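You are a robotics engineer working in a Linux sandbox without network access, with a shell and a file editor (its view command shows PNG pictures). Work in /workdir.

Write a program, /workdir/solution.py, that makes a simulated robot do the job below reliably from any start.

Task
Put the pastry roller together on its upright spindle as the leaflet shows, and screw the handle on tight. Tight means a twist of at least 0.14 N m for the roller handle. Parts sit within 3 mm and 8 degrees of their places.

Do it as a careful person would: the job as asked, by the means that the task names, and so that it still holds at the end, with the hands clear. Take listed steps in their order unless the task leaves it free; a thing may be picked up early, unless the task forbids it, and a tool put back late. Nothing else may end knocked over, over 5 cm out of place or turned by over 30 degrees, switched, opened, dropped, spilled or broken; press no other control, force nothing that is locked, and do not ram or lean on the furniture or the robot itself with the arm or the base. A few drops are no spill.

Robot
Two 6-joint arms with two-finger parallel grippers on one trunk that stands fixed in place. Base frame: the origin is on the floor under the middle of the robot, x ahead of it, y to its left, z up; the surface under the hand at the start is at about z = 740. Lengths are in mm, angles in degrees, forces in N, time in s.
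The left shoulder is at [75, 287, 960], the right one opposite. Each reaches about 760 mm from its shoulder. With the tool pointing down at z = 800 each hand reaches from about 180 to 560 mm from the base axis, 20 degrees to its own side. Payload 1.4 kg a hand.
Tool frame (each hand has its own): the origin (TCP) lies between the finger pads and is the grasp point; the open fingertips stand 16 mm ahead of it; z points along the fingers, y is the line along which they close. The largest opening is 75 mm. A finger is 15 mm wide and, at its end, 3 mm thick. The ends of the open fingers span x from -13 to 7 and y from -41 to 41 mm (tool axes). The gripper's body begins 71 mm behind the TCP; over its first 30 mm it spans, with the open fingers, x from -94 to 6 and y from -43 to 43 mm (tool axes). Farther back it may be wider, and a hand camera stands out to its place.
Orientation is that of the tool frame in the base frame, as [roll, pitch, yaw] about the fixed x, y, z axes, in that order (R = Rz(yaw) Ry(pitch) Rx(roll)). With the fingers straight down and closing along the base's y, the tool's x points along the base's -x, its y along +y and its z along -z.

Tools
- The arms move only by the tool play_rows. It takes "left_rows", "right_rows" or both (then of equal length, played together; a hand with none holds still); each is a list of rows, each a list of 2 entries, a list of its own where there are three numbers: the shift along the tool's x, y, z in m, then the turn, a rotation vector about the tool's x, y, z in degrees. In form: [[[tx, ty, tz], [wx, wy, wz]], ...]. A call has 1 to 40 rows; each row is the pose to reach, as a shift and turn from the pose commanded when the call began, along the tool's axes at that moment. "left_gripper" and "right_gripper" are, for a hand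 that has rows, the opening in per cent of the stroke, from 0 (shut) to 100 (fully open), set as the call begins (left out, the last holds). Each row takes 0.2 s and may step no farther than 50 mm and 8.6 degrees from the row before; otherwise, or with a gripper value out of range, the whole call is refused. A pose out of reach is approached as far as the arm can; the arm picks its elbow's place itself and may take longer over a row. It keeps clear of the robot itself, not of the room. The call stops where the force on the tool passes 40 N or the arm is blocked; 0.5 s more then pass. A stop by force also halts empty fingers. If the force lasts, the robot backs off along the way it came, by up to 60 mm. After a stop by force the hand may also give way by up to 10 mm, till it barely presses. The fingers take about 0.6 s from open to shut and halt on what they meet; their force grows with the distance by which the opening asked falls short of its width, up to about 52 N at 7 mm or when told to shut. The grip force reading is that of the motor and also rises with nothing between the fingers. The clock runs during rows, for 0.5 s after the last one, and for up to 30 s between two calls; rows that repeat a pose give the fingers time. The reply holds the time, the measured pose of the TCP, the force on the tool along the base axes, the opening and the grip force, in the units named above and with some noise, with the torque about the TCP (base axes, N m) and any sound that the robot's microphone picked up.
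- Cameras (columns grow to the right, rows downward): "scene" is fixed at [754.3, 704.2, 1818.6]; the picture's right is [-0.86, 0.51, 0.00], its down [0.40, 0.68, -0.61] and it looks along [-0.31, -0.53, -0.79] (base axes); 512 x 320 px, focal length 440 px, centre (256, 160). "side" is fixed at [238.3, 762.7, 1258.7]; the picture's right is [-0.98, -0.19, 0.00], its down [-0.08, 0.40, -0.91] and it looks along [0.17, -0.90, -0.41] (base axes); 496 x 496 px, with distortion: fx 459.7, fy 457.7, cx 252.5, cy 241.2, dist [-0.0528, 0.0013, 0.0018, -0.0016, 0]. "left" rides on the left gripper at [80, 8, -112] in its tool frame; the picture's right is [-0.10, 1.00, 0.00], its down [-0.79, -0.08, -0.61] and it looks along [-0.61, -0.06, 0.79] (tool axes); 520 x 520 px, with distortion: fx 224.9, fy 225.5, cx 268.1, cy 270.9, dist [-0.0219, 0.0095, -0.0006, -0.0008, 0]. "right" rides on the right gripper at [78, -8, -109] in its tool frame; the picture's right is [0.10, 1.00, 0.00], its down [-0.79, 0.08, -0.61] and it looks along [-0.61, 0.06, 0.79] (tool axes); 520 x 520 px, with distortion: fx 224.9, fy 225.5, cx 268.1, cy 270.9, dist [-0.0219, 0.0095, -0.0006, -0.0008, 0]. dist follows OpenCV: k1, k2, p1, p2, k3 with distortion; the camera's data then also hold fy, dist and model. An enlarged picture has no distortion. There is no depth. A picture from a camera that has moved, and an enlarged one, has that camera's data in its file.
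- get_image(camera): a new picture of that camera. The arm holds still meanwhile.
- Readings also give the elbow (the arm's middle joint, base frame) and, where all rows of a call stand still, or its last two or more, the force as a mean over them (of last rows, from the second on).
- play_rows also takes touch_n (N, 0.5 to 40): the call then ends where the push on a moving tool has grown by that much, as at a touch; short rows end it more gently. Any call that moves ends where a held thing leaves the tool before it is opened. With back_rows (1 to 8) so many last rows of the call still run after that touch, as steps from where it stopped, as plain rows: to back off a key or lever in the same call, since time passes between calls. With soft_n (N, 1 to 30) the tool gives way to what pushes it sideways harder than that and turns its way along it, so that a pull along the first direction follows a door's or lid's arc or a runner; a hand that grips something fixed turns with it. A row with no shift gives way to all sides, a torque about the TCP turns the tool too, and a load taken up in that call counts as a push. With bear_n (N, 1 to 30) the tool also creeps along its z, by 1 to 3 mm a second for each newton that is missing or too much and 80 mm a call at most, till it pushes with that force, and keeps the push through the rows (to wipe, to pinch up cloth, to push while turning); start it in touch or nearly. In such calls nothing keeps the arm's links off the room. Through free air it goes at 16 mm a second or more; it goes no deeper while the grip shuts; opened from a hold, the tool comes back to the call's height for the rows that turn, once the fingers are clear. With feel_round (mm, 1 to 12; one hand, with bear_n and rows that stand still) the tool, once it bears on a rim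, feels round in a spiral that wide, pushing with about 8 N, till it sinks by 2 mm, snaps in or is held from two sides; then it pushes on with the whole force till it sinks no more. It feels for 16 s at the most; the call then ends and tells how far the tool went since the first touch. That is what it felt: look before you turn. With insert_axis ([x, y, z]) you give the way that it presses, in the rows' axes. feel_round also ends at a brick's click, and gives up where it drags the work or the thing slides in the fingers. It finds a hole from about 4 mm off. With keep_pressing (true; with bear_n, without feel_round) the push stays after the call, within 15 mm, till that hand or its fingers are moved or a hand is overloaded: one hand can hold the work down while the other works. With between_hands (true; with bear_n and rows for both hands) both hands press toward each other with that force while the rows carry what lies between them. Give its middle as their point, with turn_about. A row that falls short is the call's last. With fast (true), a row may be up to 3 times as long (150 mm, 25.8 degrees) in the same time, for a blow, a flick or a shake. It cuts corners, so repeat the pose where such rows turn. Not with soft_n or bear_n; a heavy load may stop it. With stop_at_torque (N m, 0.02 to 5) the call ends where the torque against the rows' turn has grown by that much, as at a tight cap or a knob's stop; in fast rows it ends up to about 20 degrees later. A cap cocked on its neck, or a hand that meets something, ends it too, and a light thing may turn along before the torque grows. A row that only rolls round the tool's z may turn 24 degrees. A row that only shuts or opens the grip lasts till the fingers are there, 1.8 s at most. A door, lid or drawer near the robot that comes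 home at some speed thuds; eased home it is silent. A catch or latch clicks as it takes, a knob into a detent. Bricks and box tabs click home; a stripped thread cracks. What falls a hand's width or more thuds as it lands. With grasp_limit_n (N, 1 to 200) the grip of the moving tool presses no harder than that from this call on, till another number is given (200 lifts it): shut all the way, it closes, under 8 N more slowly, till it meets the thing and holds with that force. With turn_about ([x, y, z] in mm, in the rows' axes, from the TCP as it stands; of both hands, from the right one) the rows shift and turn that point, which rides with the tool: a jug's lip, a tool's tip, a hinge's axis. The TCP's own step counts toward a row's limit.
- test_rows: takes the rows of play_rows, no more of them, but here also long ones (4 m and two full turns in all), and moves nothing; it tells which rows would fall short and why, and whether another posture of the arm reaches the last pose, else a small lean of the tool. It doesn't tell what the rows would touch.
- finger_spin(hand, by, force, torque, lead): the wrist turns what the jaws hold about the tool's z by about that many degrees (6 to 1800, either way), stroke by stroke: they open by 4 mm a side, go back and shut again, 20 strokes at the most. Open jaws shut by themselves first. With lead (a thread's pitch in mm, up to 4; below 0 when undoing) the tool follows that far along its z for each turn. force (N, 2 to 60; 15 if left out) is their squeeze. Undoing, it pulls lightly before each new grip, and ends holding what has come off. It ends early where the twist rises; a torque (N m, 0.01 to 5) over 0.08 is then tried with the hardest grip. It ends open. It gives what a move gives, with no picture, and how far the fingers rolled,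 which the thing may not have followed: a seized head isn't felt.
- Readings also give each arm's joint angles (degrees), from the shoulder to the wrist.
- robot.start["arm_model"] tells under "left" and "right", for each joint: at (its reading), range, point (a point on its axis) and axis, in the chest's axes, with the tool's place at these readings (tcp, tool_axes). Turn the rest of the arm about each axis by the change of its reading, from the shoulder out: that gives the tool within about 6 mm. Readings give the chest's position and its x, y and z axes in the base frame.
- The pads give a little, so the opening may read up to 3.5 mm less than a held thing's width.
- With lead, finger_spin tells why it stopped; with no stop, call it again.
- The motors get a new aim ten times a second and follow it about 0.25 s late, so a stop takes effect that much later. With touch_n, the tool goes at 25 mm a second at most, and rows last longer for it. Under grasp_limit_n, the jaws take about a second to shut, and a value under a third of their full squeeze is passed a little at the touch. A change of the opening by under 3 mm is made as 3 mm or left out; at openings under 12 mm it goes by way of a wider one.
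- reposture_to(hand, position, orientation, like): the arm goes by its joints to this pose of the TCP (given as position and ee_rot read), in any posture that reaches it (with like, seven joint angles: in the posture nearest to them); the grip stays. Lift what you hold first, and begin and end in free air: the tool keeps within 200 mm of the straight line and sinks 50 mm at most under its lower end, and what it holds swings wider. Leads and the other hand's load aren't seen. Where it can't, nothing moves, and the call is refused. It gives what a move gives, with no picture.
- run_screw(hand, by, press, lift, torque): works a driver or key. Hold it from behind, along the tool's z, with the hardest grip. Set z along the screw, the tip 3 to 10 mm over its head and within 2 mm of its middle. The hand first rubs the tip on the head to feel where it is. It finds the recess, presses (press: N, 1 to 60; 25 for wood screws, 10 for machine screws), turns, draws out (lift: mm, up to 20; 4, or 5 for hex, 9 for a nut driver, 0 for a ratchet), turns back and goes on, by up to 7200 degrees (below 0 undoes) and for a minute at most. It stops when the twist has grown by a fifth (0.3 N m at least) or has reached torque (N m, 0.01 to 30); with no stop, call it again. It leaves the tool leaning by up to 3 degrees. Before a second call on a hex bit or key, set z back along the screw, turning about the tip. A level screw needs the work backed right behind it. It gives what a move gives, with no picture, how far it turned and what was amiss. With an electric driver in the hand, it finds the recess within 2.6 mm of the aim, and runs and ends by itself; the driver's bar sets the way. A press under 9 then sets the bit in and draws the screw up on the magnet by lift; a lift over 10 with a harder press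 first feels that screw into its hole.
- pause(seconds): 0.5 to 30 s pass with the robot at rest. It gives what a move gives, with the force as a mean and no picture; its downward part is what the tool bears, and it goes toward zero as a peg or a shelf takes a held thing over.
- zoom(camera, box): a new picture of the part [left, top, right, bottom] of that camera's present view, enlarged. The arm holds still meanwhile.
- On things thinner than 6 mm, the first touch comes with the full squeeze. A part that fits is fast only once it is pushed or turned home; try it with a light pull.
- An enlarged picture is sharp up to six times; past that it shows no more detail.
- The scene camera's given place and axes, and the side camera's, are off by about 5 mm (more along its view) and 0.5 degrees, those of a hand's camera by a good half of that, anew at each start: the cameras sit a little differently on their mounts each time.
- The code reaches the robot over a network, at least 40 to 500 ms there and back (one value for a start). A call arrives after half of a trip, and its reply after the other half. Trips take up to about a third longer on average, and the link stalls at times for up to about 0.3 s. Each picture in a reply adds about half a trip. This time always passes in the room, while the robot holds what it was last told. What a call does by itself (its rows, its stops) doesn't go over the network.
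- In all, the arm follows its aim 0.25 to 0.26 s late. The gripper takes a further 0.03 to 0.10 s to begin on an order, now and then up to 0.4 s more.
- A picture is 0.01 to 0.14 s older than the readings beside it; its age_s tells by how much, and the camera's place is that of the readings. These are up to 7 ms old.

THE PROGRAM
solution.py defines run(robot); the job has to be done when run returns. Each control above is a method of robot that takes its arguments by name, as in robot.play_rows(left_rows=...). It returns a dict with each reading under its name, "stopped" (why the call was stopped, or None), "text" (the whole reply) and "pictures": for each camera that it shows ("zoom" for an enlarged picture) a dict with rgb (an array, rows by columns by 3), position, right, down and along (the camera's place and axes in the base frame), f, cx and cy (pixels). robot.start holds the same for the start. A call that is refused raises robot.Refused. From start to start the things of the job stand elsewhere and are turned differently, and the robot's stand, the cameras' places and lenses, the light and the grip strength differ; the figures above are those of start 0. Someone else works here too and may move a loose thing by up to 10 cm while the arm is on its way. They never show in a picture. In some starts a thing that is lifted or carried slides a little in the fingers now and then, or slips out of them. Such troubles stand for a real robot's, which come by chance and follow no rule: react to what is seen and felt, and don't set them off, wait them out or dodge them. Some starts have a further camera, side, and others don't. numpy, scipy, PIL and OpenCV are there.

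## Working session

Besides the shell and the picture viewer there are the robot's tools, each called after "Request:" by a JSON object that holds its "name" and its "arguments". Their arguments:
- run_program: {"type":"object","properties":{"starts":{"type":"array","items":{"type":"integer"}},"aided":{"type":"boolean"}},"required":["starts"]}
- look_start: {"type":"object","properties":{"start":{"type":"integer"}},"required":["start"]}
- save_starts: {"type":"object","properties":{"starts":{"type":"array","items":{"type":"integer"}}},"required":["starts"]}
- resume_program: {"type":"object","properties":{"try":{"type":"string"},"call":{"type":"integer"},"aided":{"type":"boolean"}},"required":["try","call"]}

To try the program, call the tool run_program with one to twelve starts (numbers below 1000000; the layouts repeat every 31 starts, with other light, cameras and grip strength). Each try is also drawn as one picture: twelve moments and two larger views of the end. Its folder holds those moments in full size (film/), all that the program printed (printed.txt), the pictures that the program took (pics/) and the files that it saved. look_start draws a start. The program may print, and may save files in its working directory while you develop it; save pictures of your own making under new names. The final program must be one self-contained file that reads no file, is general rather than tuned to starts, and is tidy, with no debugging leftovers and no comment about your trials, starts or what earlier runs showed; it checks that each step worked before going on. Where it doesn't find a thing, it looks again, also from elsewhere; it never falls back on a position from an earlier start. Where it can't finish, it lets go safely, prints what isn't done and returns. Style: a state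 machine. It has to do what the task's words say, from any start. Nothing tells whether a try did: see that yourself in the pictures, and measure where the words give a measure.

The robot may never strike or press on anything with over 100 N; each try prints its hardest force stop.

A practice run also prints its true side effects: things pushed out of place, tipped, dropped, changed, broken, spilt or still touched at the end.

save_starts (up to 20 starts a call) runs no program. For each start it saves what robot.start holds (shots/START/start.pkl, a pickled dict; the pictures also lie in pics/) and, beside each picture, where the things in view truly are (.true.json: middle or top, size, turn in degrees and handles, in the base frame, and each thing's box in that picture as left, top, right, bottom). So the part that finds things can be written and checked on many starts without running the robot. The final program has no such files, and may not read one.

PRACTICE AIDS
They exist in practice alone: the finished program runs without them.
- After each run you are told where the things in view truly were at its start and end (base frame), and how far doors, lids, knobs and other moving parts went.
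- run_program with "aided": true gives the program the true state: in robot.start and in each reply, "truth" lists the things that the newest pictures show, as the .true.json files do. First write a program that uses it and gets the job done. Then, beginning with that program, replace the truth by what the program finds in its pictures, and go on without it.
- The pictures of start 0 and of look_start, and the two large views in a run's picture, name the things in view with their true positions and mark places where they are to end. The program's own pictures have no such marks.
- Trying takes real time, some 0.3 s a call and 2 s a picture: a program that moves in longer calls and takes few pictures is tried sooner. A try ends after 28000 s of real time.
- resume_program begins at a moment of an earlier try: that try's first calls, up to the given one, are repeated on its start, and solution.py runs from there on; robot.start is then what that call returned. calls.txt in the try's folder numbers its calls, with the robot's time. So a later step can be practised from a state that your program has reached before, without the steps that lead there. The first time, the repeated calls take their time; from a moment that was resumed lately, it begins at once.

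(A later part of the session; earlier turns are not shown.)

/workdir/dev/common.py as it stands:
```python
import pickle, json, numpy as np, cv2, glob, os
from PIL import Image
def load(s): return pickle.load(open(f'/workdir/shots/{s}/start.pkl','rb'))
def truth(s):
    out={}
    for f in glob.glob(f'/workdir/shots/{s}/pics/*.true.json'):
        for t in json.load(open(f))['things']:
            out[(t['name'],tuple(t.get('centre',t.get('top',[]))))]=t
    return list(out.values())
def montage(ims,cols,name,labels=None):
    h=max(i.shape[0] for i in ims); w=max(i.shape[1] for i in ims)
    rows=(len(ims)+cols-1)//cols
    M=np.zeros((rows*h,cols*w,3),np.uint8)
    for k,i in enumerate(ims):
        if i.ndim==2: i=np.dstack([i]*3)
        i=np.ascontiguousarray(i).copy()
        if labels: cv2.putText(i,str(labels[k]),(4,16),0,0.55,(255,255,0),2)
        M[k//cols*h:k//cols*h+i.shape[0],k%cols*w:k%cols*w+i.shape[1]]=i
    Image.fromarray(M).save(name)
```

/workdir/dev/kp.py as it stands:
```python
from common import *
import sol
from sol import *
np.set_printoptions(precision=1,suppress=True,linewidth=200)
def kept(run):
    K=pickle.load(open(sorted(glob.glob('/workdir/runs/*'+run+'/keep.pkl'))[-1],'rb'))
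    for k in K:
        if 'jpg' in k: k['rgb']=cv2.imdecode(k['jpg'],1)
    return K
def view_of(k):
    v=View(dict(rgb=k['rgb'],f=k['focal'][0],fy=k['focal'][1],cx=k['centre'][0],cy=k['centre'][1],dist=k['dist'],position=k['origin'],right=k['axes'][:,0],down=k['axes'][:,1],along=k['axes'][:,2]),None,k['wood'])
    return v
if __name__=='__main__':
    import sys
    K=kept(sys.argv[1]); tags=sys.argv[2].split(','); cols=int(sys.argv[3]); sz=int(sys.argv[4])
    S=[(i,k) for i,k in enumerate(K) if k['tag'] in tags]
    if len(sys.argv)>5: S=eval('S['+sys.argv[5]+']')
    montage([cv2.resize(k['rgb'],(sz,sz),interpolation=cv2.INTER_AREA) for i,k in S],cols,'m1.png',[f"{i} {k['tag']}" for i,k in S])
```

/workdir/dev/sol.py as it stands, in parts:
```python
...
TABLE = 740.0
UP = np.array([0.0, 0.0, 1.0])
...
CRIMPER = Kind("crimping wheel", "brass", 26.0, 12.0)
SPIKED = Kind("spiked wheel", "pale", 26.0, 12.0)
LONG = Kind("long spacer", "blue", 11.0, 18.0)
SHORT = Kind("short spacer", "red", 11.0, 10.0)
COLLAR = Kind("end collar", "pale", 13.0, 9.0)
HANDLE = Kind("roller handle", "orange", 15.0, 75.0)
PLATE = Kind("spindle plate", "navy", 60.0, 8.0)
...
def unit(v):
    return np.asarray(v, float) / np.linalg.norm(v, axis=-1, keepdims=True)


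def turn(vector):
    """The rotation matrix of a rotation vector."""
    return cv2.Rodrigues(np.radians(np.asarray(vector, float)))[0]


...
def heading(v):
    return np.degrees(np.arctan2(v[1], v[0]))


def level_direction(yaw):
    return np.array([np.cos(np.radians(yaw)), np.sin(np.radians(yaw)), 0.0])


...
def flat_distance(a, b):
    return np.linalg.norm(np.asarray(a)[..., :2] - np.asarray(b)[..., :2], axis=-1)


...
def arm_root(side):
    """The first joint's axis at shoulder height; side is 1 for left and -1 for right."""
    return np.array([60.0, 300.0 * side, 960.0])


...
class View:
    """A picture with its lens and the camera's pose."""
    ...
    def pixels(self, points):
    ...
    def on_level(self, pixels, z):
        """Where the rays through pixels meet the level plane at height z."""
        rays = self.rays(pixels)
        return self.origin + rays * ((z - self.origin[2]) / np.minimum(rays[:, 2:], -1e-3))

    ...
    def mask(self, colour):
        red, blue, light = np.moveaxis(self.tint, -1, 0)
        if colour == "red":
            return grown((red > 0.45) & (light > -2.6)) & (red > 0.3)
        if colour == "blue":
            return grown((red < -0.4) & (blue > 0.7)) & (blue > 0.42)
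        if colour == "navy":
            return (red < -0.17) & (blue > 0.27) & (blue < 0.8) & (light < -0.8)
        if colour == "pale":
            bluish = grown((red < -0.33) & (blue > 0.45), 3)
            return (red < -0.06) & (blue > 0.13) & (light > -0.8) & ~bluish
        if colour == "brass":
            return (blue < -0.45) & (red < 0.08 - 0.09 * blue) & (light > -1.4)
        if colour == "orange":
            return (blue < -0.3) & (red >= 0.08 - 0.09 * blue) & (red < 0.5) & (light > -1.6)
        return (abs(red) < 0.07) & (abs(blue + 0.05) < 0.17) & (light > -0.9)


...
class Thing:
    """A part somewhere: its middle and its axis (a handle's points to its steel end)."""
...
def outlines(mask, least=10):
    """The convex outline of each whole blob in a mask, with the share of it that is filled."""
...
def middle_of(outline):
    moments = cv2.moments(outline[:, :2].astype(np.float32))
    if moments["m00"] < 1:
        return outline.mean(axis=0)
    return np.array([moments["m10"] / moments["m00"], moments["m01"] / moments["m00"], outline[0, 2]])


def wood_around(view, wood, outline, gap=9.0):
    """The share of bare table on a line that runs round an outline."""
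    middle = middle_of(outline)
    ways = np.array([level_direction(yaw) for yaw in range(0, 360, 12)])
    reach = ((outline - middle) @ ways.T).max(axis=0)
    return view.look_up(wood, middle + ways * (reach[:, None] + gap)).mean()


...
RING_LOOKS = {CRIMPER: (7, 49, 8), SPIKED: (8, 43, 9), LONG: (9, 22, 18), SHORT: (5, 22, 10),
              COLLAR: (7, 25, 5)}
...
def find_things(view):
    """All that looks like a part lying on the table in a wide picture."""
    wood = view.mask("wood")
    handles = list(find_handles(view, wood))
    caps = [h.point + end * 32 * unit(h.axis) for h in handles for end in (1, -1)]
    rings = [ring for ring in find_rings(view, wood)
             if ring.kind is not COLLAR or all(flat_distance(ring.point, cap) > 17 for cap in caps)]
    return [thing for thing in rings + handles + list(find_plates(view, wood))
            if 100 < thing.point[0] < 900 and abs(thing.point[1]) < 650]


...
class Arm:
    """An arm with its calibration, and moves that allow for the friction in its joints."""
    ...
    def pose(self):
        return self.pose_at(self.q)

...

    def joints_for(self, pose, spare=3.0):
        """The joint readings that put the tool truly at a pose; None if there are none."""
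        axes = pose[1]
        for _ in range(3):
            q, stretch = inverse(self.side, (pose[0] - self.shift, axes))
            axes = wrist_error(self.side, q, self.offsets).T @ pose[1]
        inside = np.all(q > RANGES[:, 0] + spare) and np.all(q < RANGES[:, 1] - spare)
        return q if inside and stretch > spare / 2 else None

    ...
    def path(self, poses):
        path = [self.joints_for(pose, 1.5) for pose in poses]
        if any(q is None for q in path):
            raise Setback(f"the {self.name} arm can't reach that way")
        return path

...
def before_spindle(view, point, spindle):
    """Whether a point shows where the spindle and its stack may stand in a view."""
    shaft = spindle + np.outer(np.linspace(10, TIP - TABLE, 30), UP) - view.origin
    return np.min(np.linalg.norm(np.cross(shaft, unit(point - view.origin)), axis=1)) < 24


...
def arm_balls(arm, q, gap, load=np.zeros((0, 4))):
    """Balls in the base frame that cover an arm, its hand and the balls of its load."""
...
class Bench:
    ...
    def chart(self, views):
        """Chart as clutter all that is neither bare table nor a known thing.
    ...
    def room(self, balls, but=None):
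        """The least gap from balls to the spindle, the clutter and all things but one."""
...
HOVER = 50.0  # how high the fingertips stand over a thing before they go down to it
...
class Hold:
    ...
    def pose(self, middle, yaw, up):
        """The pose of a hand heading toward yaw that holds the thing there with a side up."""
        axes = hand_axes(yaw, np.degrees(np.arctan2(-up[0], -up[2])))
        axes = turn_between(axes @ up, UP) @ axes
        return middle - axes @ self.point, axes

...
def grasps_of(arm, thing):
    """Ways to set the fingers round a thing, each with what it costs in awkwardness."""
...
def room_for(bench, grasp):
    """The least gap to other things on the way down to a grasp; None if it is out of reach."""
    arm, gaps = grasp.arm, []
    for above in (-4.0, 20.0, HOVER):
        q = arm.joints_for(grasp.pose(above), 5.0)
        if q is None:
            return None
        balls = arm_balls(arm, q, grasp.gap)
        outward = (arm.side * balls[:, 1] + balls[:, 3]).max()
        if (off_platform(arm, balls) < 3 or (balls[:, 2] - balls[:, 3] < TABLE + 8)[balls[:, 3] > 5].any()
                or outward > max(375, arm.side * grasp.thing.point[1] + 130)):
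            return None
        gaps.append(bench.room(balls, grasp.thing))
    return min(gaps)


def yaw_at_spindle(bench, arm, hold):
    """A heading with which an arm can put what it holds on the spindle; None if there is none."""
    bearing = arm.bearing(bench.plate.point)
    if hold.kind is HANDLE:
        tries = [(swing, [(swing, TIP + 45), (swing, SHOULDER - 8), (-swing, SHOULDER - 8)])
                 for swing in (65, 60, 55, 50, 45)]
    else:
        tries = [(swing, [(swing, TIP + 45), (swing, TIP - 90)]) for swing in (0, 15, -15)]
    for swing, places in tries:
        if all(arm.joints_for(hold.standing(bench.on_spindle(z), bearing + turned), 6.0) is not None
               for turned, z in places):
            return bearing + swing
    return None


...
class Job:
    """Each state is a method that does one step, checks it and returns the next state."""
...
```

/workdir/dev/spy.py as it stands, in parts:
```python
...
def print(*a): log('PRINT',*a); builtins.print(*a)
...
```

```bash
cd /workdir/runs; grep -v "^inspect\|^release\|^approach" 020_start0/log.txt | sed -n 4,150p | cut -c1-150; tail -1 020_start*/log.txt
```

```text
   [(array([-1.1, -1.6,  2. ]), array([ 0.8, -2.1,  2.2]), array([ 3.3,  3.3, -0.9])), (array([ 0.2, -0.8,  2.2]), array([-2.2, -5.7,  5.9]), array([ 
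choose call 31 t 57 crimping wheel
   left [439.6 152.4 746. ] yaw -21 lean 25 roll 0 gap 75.0 syaw -42
    fit_ring #14 moved [-0.6  1.3  1.9] axis [ 1.3 -0.1 57.3] s 0.64
take call 35 t 66
    settle 2 [-0.9 -0.1 -1. ]
    fit_ring #15 moved [ 3.4  1.  -3.6] axis [-0.5  1.1 57.3] s 0.66
    settle 1 [-1.6 -0.7  0.9]
    fit_ring #16 moved [-0.2  0.1 -0. ] axis [-0.2  1.2 57.3] s 0.64
lift call 43 t 87
   hold [ 3.   0.  13.5] gap 50.4
align call 44 t 91
    fit_ring #17 moved [-1.7 -0.1  0.4] axis [ 1.1 -0.3 57.3] s 0.65
    fit_tip #17 moved [4.8 3.3 2.5] axis [ 0.   1.  57.3] s 0.65
    ERR crimpi left [-2.4  0.7  1.5]
    settle 1 [-0.3  1.9 -5.2]
    fit_ring #18 moved [ 0.3 -0.2  0. ] axis [ 0.6  0.6 57.3] s 0.66
    fit_tip #18 moved [0.4 2.4 0.9] axis [ 0.   1.4 57.3] s 0.6
    ERR crimpi left [-1.9  0.   1.9]
    settle 3 [ 0.3  0.8 -1.5]
thread call 51 t 116
    fit_ring #19 moved [-2.2 -2.6  2.9] axis [-0.4  1.2 57.3] s 0.54
choose call 56 t 132 long spacer
   left [343.6  29.1 749. ] yaw -44 lean 25 roll 0 gap 46.0 syaw -42
    fit_ring #21 moved [-5.3  0.3  2.9] axis [-0.4  1.2 57.3] s 0.7
take call 60 t 140
    settle 1 [ 0.3  0.7 -0.1]
    fit_ring #22 moved [ 0.6  1.8 -0.7] axis [-0.7  1.4 57.3] s 0.71
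lift call 64 t 150
   hold [-0.2  0.  12. ] gap 20.1
align call 65 t 154
    fit_ring #23 moved [ 1.8 -0.5 -0.8] axis [-1.1  1.3 57.3] s 0.64
    fit_tip #23 moved [-1.   1.2 -3.4] axis [ 0.2  0.9 57.3] s 0.64
    ERR long s left [ 1.3 -0.2  0.3]
    settle 1 [ 0.3  0.6 -3.3]
    fit_ring #24 moved [-0.2  0.2  0.8] axis [ 0.1 -0.3 57.3] s 0.62
    fit_tip #24 moved [ 0.1 -0.6  2.5] axis [-0.1  1.4 57.3] s 0.65
    ERR long s left [ 0.8 -0.1 -0.1]
    settle 1 [ 0.6 -0.7 -1.1]
thread call 70 t 171
    fit_ring #25 moved [ 0.5 -2.4 -0.1] axis [ 0.7  0.8 57.3] s 0.67
choose call 75 t 186 spiked wheel
   right [302.1 105.7 746. ] yaw 59 lean 25 roll 0 gap 75.0 syaw 36
    fit_ring #27 moved [-11.3  -0.4  11.2] axis [-0.7 -0.9 57.3] s 0.72
take call 80 t 202
    settle 2 [ 0.8 -0.3 -0.5]
    fit_ring #28 moved [ 1.9  1.4 -1.5] axis [-1.1 -1.2 57.3] s 0.68
    settle 1 [-0.7  0.3  0.3]
    fit_ring #29 moved [-1.7 -0.   1.1] axis [-0.6 -1.2 57.3] s 0.73
lift call 88 t 224
   hold [ 3.9  0.  13. ] gap 49.8
align call 89 t 227
    fit_ring #30 moved [ 1.2  0.  -0.3] axis [-0.3 -0.1 57.3] s 0.72
    fit_tip #30 moved [ 0.8 -4.  -3.9] axis [ 0.1 -0.5 57.3] s 0.74
    ERR spiked right [ 0.1 -0.8 -0.1]
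    settle 1 [-0.7  2.   0.5]
    fit_ring #31 moved [-2.2 -0.2  1.2] axis [ 1.1 -0.  57.3] s 0.67
    fit_tip #31 moved [0.2 1.2 0.2] axis [ 0.  -0.8 57.3] s 0.73
    ERR spiked right [-2.4 -0.2  1.4]
    settle 2 [ 0.1 -0.7 -1.1]
thread call 95 t 245
    fit_ring #32 moved [-2.8  1.9  0.3] axis [-0.  -0.9 57.3] s 0.64
choose call 100 t 261 short spacer
   right [ 309.7 -233.5  745. ] yaw 15 lean 25 roll 0 gap 46.0 syaw 36
    fit_ring #34 moved [ 5.7  0.3 -6.1] axis [ 0.7  0.1 57.3] s 0.71
take call 104 t 269
    settle 1 [-1.2 -0.  -1.9]
    fit_ring #35 moved [ 1.8  1.6 -1.8] axis [ 0.5 -0.6 57.3] s 0.67
    settle 1 [-1.2 -0.1 -0.3]
    fit_ring #36 moved [ 0.5 -0.3 -0.1] axis [ 0.3 -0.6 57.3] s 0.66
    settle 1 [-0.4 -0.1 -0.9]
    STOP 112 stopped in row 14 (right hand): the force on the tool changed by as much as was asked; the commanded pose now lies on the row's line, as 
    fit_ring #37 moved [-0.3  0.2  0.7] axis [ 0.3  0.1 57.3] s 0.66
lift call 114 t 296
   hold [ 1.7  0.  15. ] gap 21.0
align call 115 t 299
    fit_ring #38 moved [ 0.6  0.3 -0.6] axis [-0.3 -0.9 57.3] s 0.69
    fit_tip #38 moved [0.4 2.5 5.4] axis [-0.  -0.6 57.3] s 0.75
    ERR short  right [ 0.4 -0.1  0.3]
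    settle 1 [1.2 1.3 0.8]
    fit_ring #39 moved [-0.1 -0.   0.3] axis [ 0.3  0.2 57.3] s 0.69
    fit_tip #39 moved [ 0.1 -2.8  1.6] axis [ 0.  -0.8 57.3] s 0.73
    ERR short  right [0.6 0.2 0.5]
    settle 1 [0.9 0.2 1.4]
thread call 122 t 318
    fit_ring #40 moved [0.1 1.3 0.2] axis [ 0.2 -0.5 57.3] s 0.64
choose call 127 t 333 spiked wheel
   left [523.9  63.5 746. ] yaw -27 lean 25 roll 0 gap 75.0 syaw -42
    fit_ring #42 moved [0.8 0.2 0.8] axis [-0.4  0.5 57.3] s 0.79
take call 132 t 346
    settle 5 [ 2.  -0.4  1.4]
    fit_ring #43 moved [-0.2  1.5 -1. ] axis [-0.7  1.1 57.3] s 0.72
    settle 1 [ 1.  -0.5  1.1]
    fit_ring #44 moved [-0.3  0.2 -0.2] axis [-0.7  1.1 57.3] s 0.71
lift call 143 t 378
   hold [ 3.   0.  13.5] gap 49.8
align call 144 t 381
    fit_ring #45 moved [ 0.2  0.1 -0.9] axis [-1.1  0.8 57.3] s 0.65
    fit_tip #45 moved [-0.3 -3.3 -0.7] axis [ 0.   0.9 57.3] s 0.63
    ERR spiked left [0.3 0.4 0.4]
PRINT Setback: the left arm can't reach that way
recover call 146 t 386
back_off call 146 t 386
lay_aside call 147 t 388
lift call 151 t 404
choose call 152 t 407 spiked wheel
   left [419.1 144.3 746. ] yaw -23 lean 25 roll 0 gap 75.0 syaw -42
    fit_ring #47 moved [1.3 0.1 0.5] axis [-0.4  0.5 57.3] s 0.77
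take call 156 t 411
    settle 2 [-0.6  0.6  0.5]
    fit_ring #48 moved [ 0.  -1.4 -1.7] axis [-0.4  0.9 57.3] s 0.72
lift call 161 t 424
   hold [ 3.3  0.  12.9] gap 49.8
align call 162 t 427
    fit_ring #49 moved [ 0.5  0.1 -1.2] axis [-0.5 -0.1 57.3] s 0.66
    fit_tip #49 moved [0.  0.6 0.8] axis [ 0.   1.  57.3] s 0.63
    ERR spiked left [-0.6  0.2  0.1]
PRINT Setback: the left arm can't reach that way
recover call 164 t 435
back_off call 164 t 435
lay_aside call 165 t 437
lift call 169 t 453
choose call 170 t 456 spiked wheel
   left [424.5 144.4 746. ] yaw -23 lean 25 roll 0 gap 75.0 syaw -42
    fit_ring #51 moved [0.7 0.  0.8] axis [-0.2  0.8 57.3] s 0.76
take call 174 t 459
    settle 1 [ 0.4 -0.5  0.7]
    fit_ring #52 moved [-0.2 -0.1 -1. ] axis [-0.4  0.8 57.3] s 0.71
lift call 178 t 469
   hold [ 3.6  0.  13.2] gap 49.8
align call 179 t 473
    fit_ring #53 moved [ 0.2 -0.5 -0.3] axis [ 0.1  0.9 57.3] s 0.66
    fit_tip #53 moved [ 0.3 -0.7  0.5] axis [ 0.   0.9 57.3] s 0.63
    ERR spiked left [-0.7  0.8  0.8]
PRINT Setback: the left arm can't reach that way
recover call 181 t 480
back_off call 181 t 480
lay_aside call 182 t 482
lift call 186 t 499
choose call 187 t 502 spiked wheel
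   left [422.  142.2 746. ] yaw -24 lean 25 roll 0 gap 75.0 syaw -42
    fit_ring #55 moved [0.8 0.2 0.8] axis [-0.2  0.6 57.3] s 0.77
take call 191 t 505
    settle 2 [ 1.2 -0.2  0.5]
    fit_ring #56 moved [ 0.6 -1.1 -1.1] axis [-0.6  0.9 57.3] s 0.71
lift call 196 t 519
   hold [ 1.8  0.  14.3] gap 50.1tail: option used in invalid context -- 1
```

```bash
cd /workdir/runs; grep -h ERR 020_start[026]/log.txt | awk 'NR%2==0' | sort; grep -h "settle" 020_start[26]/log.txt | awk '{c[$2]++} END{for(k in c) print k,c[k]}'; grep -h "STOP\|TEXT" 020_start[26]/log.txt | cut -c1-150
```

```text
    ERR crimpi left [-1.9  0.   1.9]
    ERR crimpi right [-0.7 -0.1  1. ]
    ERR crimpi right [-1.6 -0.1  1.5]
    ERR crimpi right [-2.7  0.1  2.2]
    ERR crimpi right [1.5 0.8 0.6]
    ERR end co right [ 0.  -0.3  1.1]
    ERR long s left [ 0.8 -0.1 -0.1]
    ERR long s left [0.2 0.7 0.6]
    ERR long s right [-0.3  0.8  0.9]
    ERR long s right [-0.5  0.7  1.1]
    ERR long s right [2.1 1.1 0.5]
    ERR short  left [ 2.5 -0.3 -1.1]
    ERR short  right [ 0.4 -0.2  0. ]
    ERR short  right [ 1.4 -0.5  0.1]
    ERR short  right [0.1 0.4 0.2]
    ERR short  right [0.6 0.2 0.5]
    ERR short  right [1.8 0.6 0.6]
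    ERR spiked left [ 0.1  0.9 -0.2]
    ERR spiked left [ 1.6  0.2 -0.9]
    ERR spiked left [ 1.9  0.3 -0.9]
    ERR spiked left [-0.5 -0.  -0.1]
    ERR spiked left [-0.6  0.2  0.1]
    ERR spiked right [ 0.2  0.1 -0.1]
    ERR spiked right [ 0.2  0.9 -0. ]
    ERR spiked right [-1.9  0.3  1.4]
    ERR spiked right [-2.4 -0.2  1.4]
    ERR spiked right [-2.6 -1.2  1.2]
    ERR spiked right [0.6 0.8 0.2]
1 55
2 4
3 3
```

```bash
cd /workdir/runs; for s in 0 2 6; do tail -n1 020_start$s/log.txt; done; grep -n -B22 -A6 "held thing left" 020_start0/log.txt | cut -c1-150 | head -40; grep -A12 "end collar$" 020_start6/log.txt | head -14 | cut -c1-150; cd ../dev; python - <<'E'
from kp import *
K=kept('020_start6'); S=[k for k in K if k['kind']=='end collar' and k['tag']=='approach'][:1]
K=kept('020_start2'); S+=[k for k in K if k['kind']=='end collar' and k['tag'] in('approach','take','align','inspect')]
montage([cv2.resize(k['rgb'],(400,400)) for k in S[:8]],4,'m1.png',[k['tag'] for k in S])
E
```

```text
END 1412 s real 170 pics
END 891 s real 73 pics
END 1968 s real 226 pics
235-    settle 2 [ 0.2 -0.1  0.4]
236-thread call 263 t 718
237-release call 265 t 727
238-inspect call 267 t 732
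239-    fit_ring #74 moved [-0.7  1.3  0.1] axis [ 0.1 -0.8 57.3] s 0.7
240-choose call 268 t 732 spiked wheel
241-   right [567.6 -30.5 746. ] yaw 28 lean 25 roll 0 gap 75.0 syaw 36
242-approach call 268 t 732
243-    fit_ring #76 moved [-2.3 -0.1  3.8] axis [ 0.2 -0.8 57.3] s 0.76
244-take call 273 t 747
245-    settle 1 [ 0.9 -0.8  2.6]
246-    fit_ring #77 moved [ 0.6  0.6 -0.8] axis [-0.  -0.5 57.3] s 0.73
247-lift call 277 t 758
248-   hold [ 2.5  0.  14.3] gap 50.1
249-align call 278 t 761
250-    fit_ring #78 moved [-1.6  0.1  0.6] axis [ 0.5 -0.9 57.3] s 0.7
251-    fit_tip #78 moved [-1.3  2.7 -2.9] axis [-0.  -0.7 57.3] s 0.74
252-    ERR spiked right [-2.6 -1.2  1.2]
253-    settle 1 [-0.4  0.1 -0. ]
254-    fit_ring #79 moved [ 0.1 -0.1  0.2] axis [-0.4  0.2 57.3] s 0.68
255-    fit_tip #79 moved [ 1.1 -2.8 -0. ] axis [-0.  -0.8 57.3] s 0.74
256-    ERR spiked right [-2.5 -2.2 22.2]
257:    STOP 283 stopped in row 1 (right hand): the held thing left the tool; the commanded pose is now the measured one
258-    TEXT 283 heard: thud, thud, thud
259:PRINT Setback: the right arm was held up: stopped in row 1 (right hand): the held thing left the tool; the commanded pose is now the measured one
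260-recover call 283 t 772
261-back_off call 284 t 774
262-survey call 285 t 779
263-choose call 306 t 821 spiked wheel
264-PRINT Setback: no spiked wheel was found
265-recover call 306 t 821
choose call 223 t 608 end collar
   left [563.8 -36.8 744.5] yaw -64 lean 35 roll 0 gap 50.0 syaw -42
approach call 224 t 612
PRINT Setback: the end collar is not where it was seen
recover call 227 t 621
back_off call 228 t 624
survey call 229 t 627
choose call 251 t 680 end collar
   left [559.3 -35.7 744.5] yaw -64 lean 35 roll 0 gap 50.0 syaw -42
approach call 252 t 685
PRINT Setback: the end collar is not where it was seen
recover call 255 t 694
back_off call 256 t 697
survey call 256 t 697
```

View /workdir/dev/m1.png

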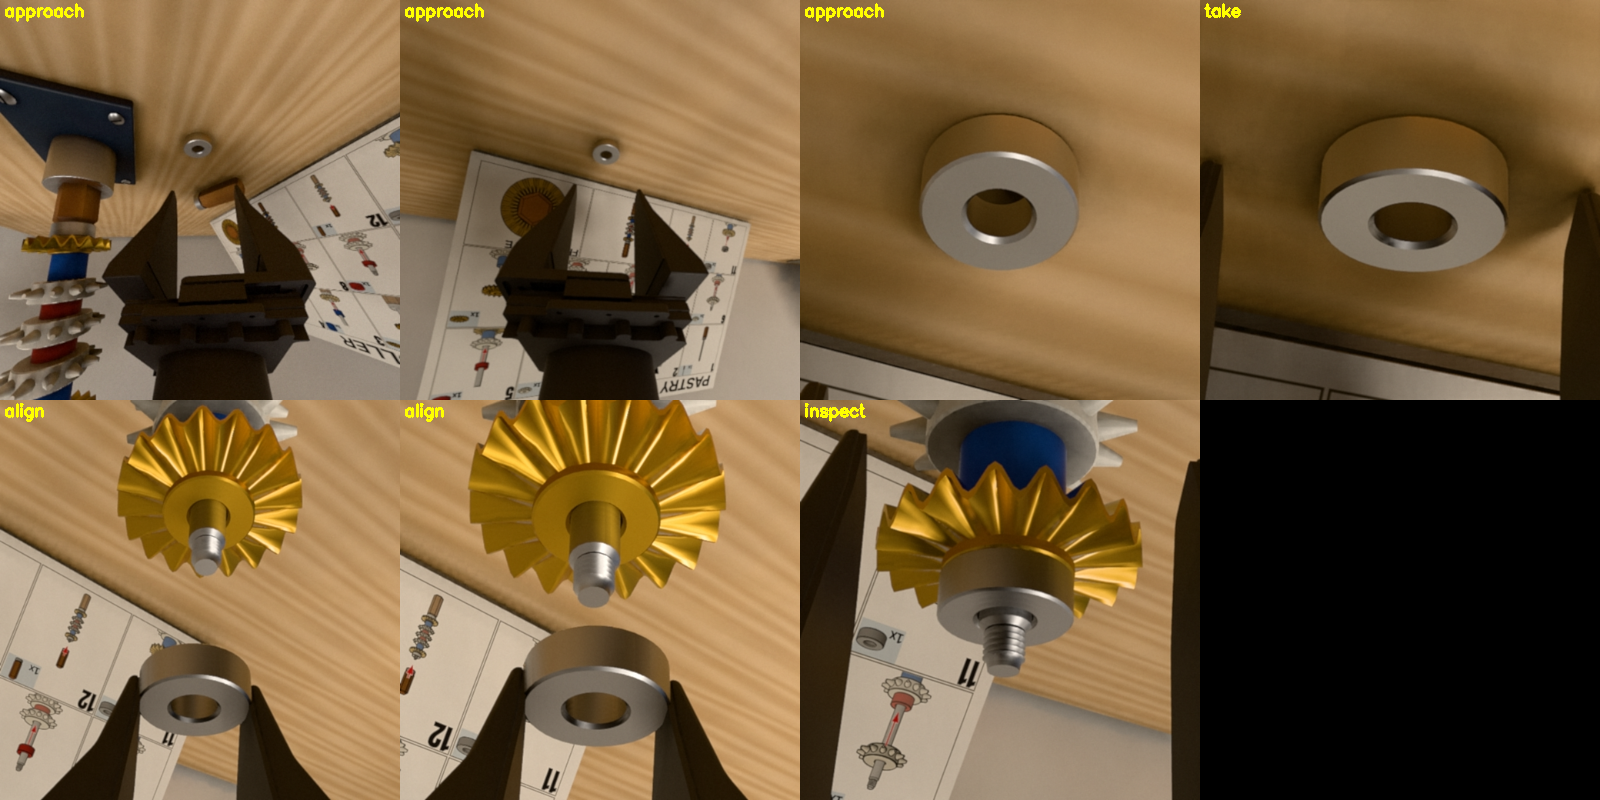

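```bash
cd /workdir/dev; cat > t15.py <<'E'
from kp import *
K=kept('020_start6'); k=[k for k in K if k['kind']=='end collar' and k['tag']=='approach'][0]
v=view_of(k); print([(t.kind.name,t.point) for t in find_things(v)])
wood=v.mask('wood')
height,width,thickness=RING_LOOKS[COLLAR]
for corners,_ in outlines(v.mask('pale')):
    outline=v.on_level(corners,TABLE+height); middle=middle_of(outline)
    if flat_distance(middle,[564,-31])<30:
        away=(middle-v.origin)*[1,1,0]; stretch=np.linalg.norm(away)/(v.origin[2]-middle[2])
        print(middle,np.ptp(outline@np.cross(UP,unit(away)))/width,np.ptp(outline@unit(away))/(width+thickness*stretch),wood_around(v,wood,outline),before_spindle(v,middle,np.array([470,-64,744.])))
print(v.wood, v.tint[190,250],v.tint[150,300])
E
python t15.py; cat t7.py
```

```text
[('spiked wheel', array([ 424.8, -152.4,  746. ]))]
[565.6 -45.7 747. ] 1.0306625477431384 0.8555273469181521 0.36666666666666664 False
[ 0.2 -0.4  4.9] [-0.1  0.2 -0.5] [-0.  0.  0.]
from common import *
from sol import *
from collections import Counter
np.set_printoptions(precision=1,suppress=True,linewidth=200)
C=Counter(); bad=[]
for s in list(range(36))+[62,93,124,155]:
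    d=load(s); T=truth(s)
    for c in ['left','right','scene','side']:
        v=View(d['pictures'][c]); F=find_things(v)
        TT=[t for t in json.load(open(f'../shots/{s}/pics/000_{c}.true.json'))['things'] if 'box' in t]
        used=set()
        for f in F:
            u=v.pixels(f.point)
            if f.kind is PLATE: C[c[:2],'plate']+=1; continue
            m=[i for i,t in enumerate(TT) if t['name']==f.kind.name and t['box'][0]<=u[0]<=t['box'][2] and t['box'][1]<=u[1]<=t['box'][3]]
            if m:
                used.add(m[0]); C[c[:2],'ok',f.kind.name]+=1
                if f.kind is HANDLE: C['hy',int(round(wrap(heading(f.axis)-TT[m[0]]['yaw'])/30)*30)]+=1
            elif any('spindle' in t['name'] and t['box'][0]-8<=u[0]<=t['box'][2]+8 and t['box'][1]-8<=u[1]<=t['box'][3]+8 for t in TT): pass
            else: C[c[:2],'false',f.kind.name]+=1; bad.append((v.rgb,u,f'{s}{c[:2]} F {f.kind.name[:6]}'))
        for i,t in enumerate(TT):
            if i not in used and any(k in t['name'] for k in ['wheel','spacer','collar','handle']):
                C[c[:2],'miss',t['name']]+=1
                if c in('left','right'): bad.append((v.rgb,np.reshape(t['box'],(2,2)).mean(0),f'{s}{c[:2]} M {t["name"][:6]}'))
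for c in ['le','ri','sc','si']: print(c,'plate',C[c,'plate'],[(k.name[:6],C[c,'ok',k.name],C[c,'miss',k.name],C[c,'false',k.name]) for k in (CRIMPER,SPIKED,LONG,SHORT,COLLAR,HANDLE)])
bad.sort(key=lambda b:b[2].split()[1:])
montage([cv2.resize(cv2.getRectSubPix(im,(60,60),tuple(map(float,u))),(100,100)) for im,u,_ in bad[:128]],16,'m1.png',[b[2].replace(' ','') for b in bad])
```

```bash
cd /workdir/dev; cat > t16.py <<'E'
from kp import *
import sys
ims=[]
for run in ['020_start6','020_start2','020_start0']:
    K=kept(run); S=[k for k in K if k['tag']=='approach' and k['dist'].any()]
    for k in ([S[9],S[3]] if '6' in run[-1] else [S[4]]):
        v=view_of(k); w=v.mask('wood'); im=k['rgb'].copy(); im[w]=im[w]*0.5+np.array([0,100,0]); ims.append(cv2.resize(im,(400,400)))
        t=v.tint; G=v.on_level(np.moveaxis(np.indices((520,520)),0,-1)[...,::-1].reshape(-1,2),TABLE).reshape(520,520,3)
        m=np.zeros((520,520),bool); m[20:230,150:400]=True
        for lo in(-1.3,-1,-.75,-.5,-.25,0):
            s=m&(t[...,2]>lo)&(t[...,2]<lo+.25)
            if s.sum()>200: print(run[-1],lo,s.sum(),*[np.round(np.percentile(t[s][:,c],[10,50,90]),2).tolist() for c in(0,1)])
montage(ims,4,'m1.png')
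E
python t16.py
```

```text
6 -1.3 319 [-0.23, 0.05, 0.13] [-0.65, -0.18, 0.44]
6 -1 736 [-0.04, 0.1, 0.13] [-0.63, -0.47, 0.09]
6 -0.75 2281 [0.05, 0.08, 0.1] [-0.41, -0.32, -0.2]
6 -0.5 6670 [0.02, 0.05, 0.07] [-0.26, -0.16, -0.08]
6 -0.25 25201 [-0.0, 0.01, 0.03] [-0.08, -0.04, -0.01]
6 0 14858 [-0.02, -0.01, 0.01] [-0.02, 0.01, 0.04]
6 -1.3 299 [0.99, 1.16, 1.24] [-0.84, -0.55, -0.34]
6 -0.5 553 [0.05, 0.08, 0.23] [-0.29, -0.23, -0.15]
6 -0.25 6526 [0.01, 0.03, 0.06] [-0.18, -0.11, -0.06]
6 0 41620 [-0.02, -0.0, 0.02] [-0.05, 0.0, 0.04]
2 -0.75 475 [-0.09, 0.04, 0.07] [-0.34, -0.23, 0.13]
2 -0.5 6665 [0.02, 0.04, 0.06] [-0.24, -0.16, -0.09]
2 -0.25 18901 [-0.01, 0.01, 0.03] [-0.1, -0.04, 0.01]
2 0 25836 [-0.03, -0.01, 0.01] [-0.0, 0.03, 0.07]
0 -0.75 1166 [-0.01, 0.06, 0.08] [-0.35, -0.28, -0.04]
0 -0.5 5199 [0.01, 0.03, 0.06] [-0.24, -0.15, -0.06]
0 -0.25 21831 [-0.01, 0.0, 0.02] [-0.06, -0.0, 0.03]
0 0 23396 [-0.03, -0.02, -0.01] [0.02, 0.05, 0.08]
```

View /workdir/dev/m1.png

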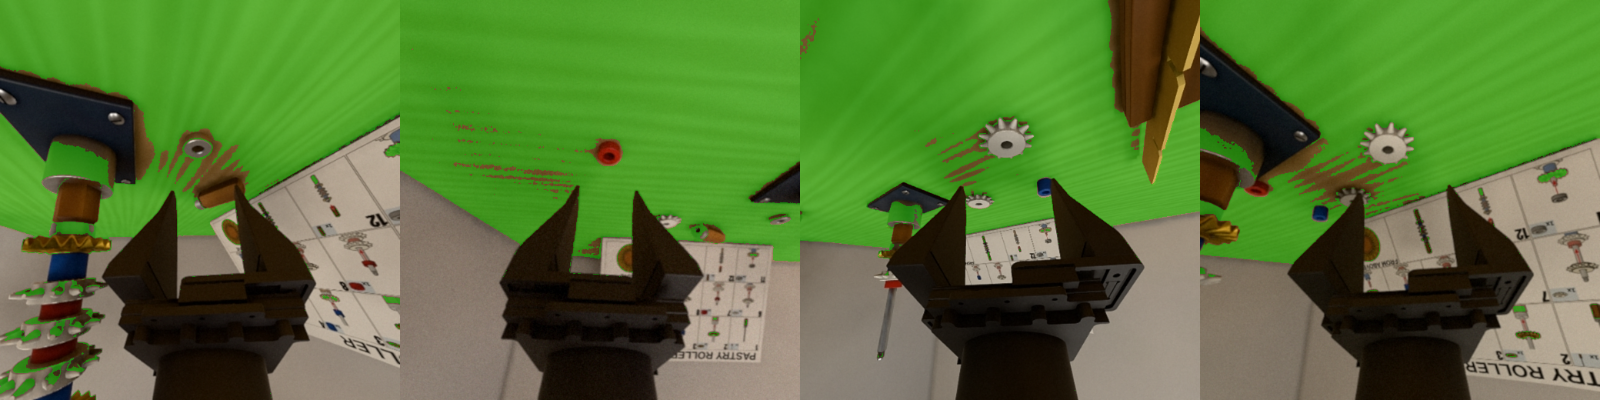

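```bash
cd /workdir/dev; python - <<'E'
s=open('src/b_view.py').read()
s=s.replace('''        return (abs(red) < 0.07) & (abs(blue + 0.05) < 0.17) & (light > -0.9)
''','''        wood = (abs(red) < 0.07) & (abs(blue + 0.05) < 0.17) & (light > -0.9)
        if colour == "wood":
            return wood
        # Wood in any light: its colour deepens in the shade.
        shade = np.clip(-light, 0, None)
        return wood | (abs(red - 0.12 * shade) < 0.06) & (abs(blue + 0.45 * shade) < 0.17) & (shade < 1)
''')
s=s.replace('''    wood = view.mask("wood")
    handles''','''    wood = view.mask("shaded wood")
    handles''')
open('src/b_view.py','w').write(s)
s=open('src/c_arm.py').read()
s=s.replace('''    def joints_for(self, pose, spare=3.0):
        """The joint readings that put the tool truly at a pose; None if there are none."""''','''    def joints_for(self, pose, spare=3.0, slack=2.0):
        """The joint readings that put the tool truly at a pose; None if there are none.

        The joints keep spare degrees from their stops, and the arm some slack to stretch.
        """''')
s=s.replace("stretch > spare / 2 else","stretch > slack else").replace("self.joints_for(pose, 1.5)","self.joints_for(pose, 1.5, 0.7)")
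open('src/c_arm.py','w').write(s)
s=open('src/f_plan.py').read()
s=s.replace("bearing + turned), 6.0) is not None\n               for turned, z in places):","bearing + turned), 6.0, 12.0)\n               is not None for turned, z in places):")
s=s.replace("arm.joints_for(grasp.pose(above), 5.0)","arm.joints_for(grasp.pose(above), 5.0, 3.0)")
open('src/f_plan.py','w').write(s)
E
./build.sh spy.py; python t7.py; python t15.py | head -1
cat > t17.py <<'E'
from common import *
from sol import *
import sys
from collections import Counter
np.set_printoptions(precision=0,suppress=True,linewidth=200)
KN={k.name:k for k in (CRIMPER,SPIKED,LONG,SHORT,COLLAR,HANDLE)}
class R: Refused=KeyError
def setup(s):
    T=truth(s); sp=[t for t in T if 'spindle' in t['name']]
    rob=R(); rob.start=load(s); j=Job(rob); b=j.bench
    b.plate=Thing(PLATE,np.r_[sp[0]['centre'][:2],744.],level_direction(sp[0]['yaw']))
    b.things=[Thing(KN[t['name']],np.array(t['centre'],float),level_direction(t['yaw']+180) if 'handle' in t['name'] else UP) for t in T if t['name'] in KN]
    L=(b.grid-b.plate.point)@turn([0,0,sp[0]['yaw']+90]); b.bare=(L[...,0]>-240)&((L[...,0]<225)|(abs(L[...,1])>260))&(L[...,1]>-520)&~((L[...,1]>325)&(L[...,0]<100)&(L[...,0]>-180))
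    b.chart([]); return j,b
if __name__=='__main__':
  for s,p in [(5,(689,-28)),(9,(690,18)),(21,(671,-48)),(28,(650,-58))]:
    j,b=setup(s); t=min(b.things,key=lambda t:flat_distance(t.point,np.array(p))); print(s,t.kind.name,t.point,'plate',b.plate.point)
    for a in j.arms:
        res=[]
        for c,g in grasps_of(a,t):
            qs=[a.joints_for(g.pose(h),5,3) for h in(-4,20,HOVER)]
            if any(q is None for q in qs): continue
            r=room_for(b,g)
            if r is None: continue
            B=np.concatenate([arm_balls(a,q,g.gap) for q in qs]); i=np.argmin([b.room(x[None],t) for x in B]) if len(res)<0 else 0
            res.append((r,g,B))
        print(' ',a.name,len(res))
        if res:
            r,g,B=max(res,key=lambda x:x[0]); i=np.argmin([b.room(x[None],t) for x in B]); print('    best',round(r),'yaw',round(heading(np.cross(g.axes[:,1],UP))),'lean',round(np.degrees(np.arctan2(-g.axes[2,0],-g.axes[2,2]))),'ball',B[i],i%(len(B)//3),len(B)//3)
E
python t17.py
```

```text
le plate 22 [('crimpi', 66, 7, 0), ('spiked', 109, 3, 0), ('long s', 57, 3, 0), ('short ', 57, 5, 0), ('end co', 29, 3, 5), ('roller', 25, 10, 1)]
ri plate 23 [('crimpi', 62, 11, 2), ('spiked', 68, 28, 5), ('long s', 65, 6, 0), ('short ', 58, 8, 0), ('end co', 31, 6, 4), ('roller', 23, 17, 0)]
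sc plate 35 [('crimpi', 79, 1, 3), ('spiked', 118, 2, 0), ('long s', 79, 0, 0), ('short ', 74, 1, 2), ('end co', 35, 5, 6), ('roller', 35, 5, 2)]
si plate 30 [('crimpi', 75, 5, 2), ('spiked', 110, 8, 0), ('long s', 72, 5, 0), ('short ', 71, 4, 0), ('end co', 19, 20, 4), ('roller', 29, 11, 1)]
[('spiked wheel', array([ 424.8, -152.4,  746. ])), ('end collar', array([565.6, -45.7, 744.5]))]
5 long spacer [689. -28. 749.] plate [501.   4. 744.]
  left 0
  right 0
9 short spacer [690.  18. 745.] plate [520.  25. 744.]
  left 0
  right 0
21 long spacer [671. -48. 749.] plate [534. -82. 744.]
  left 0
  right 6
    best -12 yaw 37 lean 45 ball [ 549. -122.  955.   46.] 140 144
28 spiked wheel [650. -58. 746.] plate [537. -95. 744.]
  left 0
  right 20
    best -3 yaw 52 lean 45 ball [ 548. -146.  958.   46.] 140 144
```

```bash
cd /workdir/dev; python - <<'E'
from t17 import *
from kp import view_of
for s in range(31):
    T=truth(s); sp=[t for t in T if 'spindle' in t['name']]
    P=[(round(min(flat_distance(np.array(t['centre']),arm_root(k)) for k in(1,-1))),t['name'][:6],*map(int,t['centre'][:2])) for t in T if t['name'] in KN]
    P.sort(); print(s,len(P),sp and sp[0]['centre'][:2],[p for p in P if p[0]>625],[p for p in P if p[2]<235])
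d=load(0); v=View(d['pictures']['side']); a=Arm(type('R',(),dict(start=d))(),'left')
im=cv2.resize((255*(v.rgb/255.)**0.55).astype('u1'),None,fx=3,fy=3,interpolation=cv2.INTER_CUBIC)
for b in arm_balls(a,a.q,75):
    u=v.pixels(b[:3])*3+1; cv2.circle(im,tuple(u.astype(int)),int(max(1,3*b[3]*v.focal[0]/np.linalg.norm(b[:3]-v.origin))),(0,255,0),1)
Image.fromarray(im[:800,600:]).save('m1.png')
E
```

```text
0 11 [434.0, -31.0] [] []
1 11 [464.0, -33.0] [] []
2 11 [407.0, -70.0] [] []
3 11 [] [] []
4 11 [] [(631, 'short ', 623, 16)] []
5 11 [501.0, 4.0] [(637, 'short ', 659, -84), (685, 'long s', 689, -28)] []
6 11 [470.0, -64.0] [] []
7 11 [468.0, 51.0] [] []
8 11 [487.0, -49.0] [(631, 'short ', 631, -31)] []
9 11 [520.0, 25.0] [(690, 'short ', 690, 18)] []
10 11 [443.0, -68.0] [] []
11 11 [452.0, -20.0] [] []
12 11 [448.0, 32.0] [] []
13 11 [] [] []
14 11 [] [(700, 'end co', 693, -1)] []
15 11 [402.0, 44.0] [] []
16 11 [476.0, -90.0] [] []
17 11 [384.0, -42.0] [] [(233, 'long s', 206, -119)]
18 11 [526.0, 33.0] [(661, 'spiked', 714, 202)] []
19 11 [381.0, -129.0] [] [(183, 'spiked', 225, -221)]
20 11 [553.0, 48.0] [(644, 'short ', 662, -70), (687, 'roller', 733, 162)] []
21 11 [534.0, -82.0] [(634, 'short ', 692, -248), (661, 'long s', 671, -48)] []
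22 11 [451.0, 61.0] [] []
23 11 [413.0, 33.0] [] []
24 11 [459.0, 66.0] [(628, 'long s', 614, -4)] []
25 11 [] [] [(223, 'spiked', 221, 145)]
26 11 [398.0, 22.0] [] [(315, 'crimpi', 227, 33)]
27 11 [501.0, 0.0] [(635, 'long s', 658, 87)] []
28 11 [537.0, -95.0] [(634, 'crimpi', 674, -143), (638, 'spiked', 650, -58)] []
29 11 [375.0, -2.0] [] [(167, 'crimpi', 196, 203), (176, 'end co', 177, -168), (287, 'crimpi', 224, 65)]
30 11 [433.0, -101.0] [] []
```

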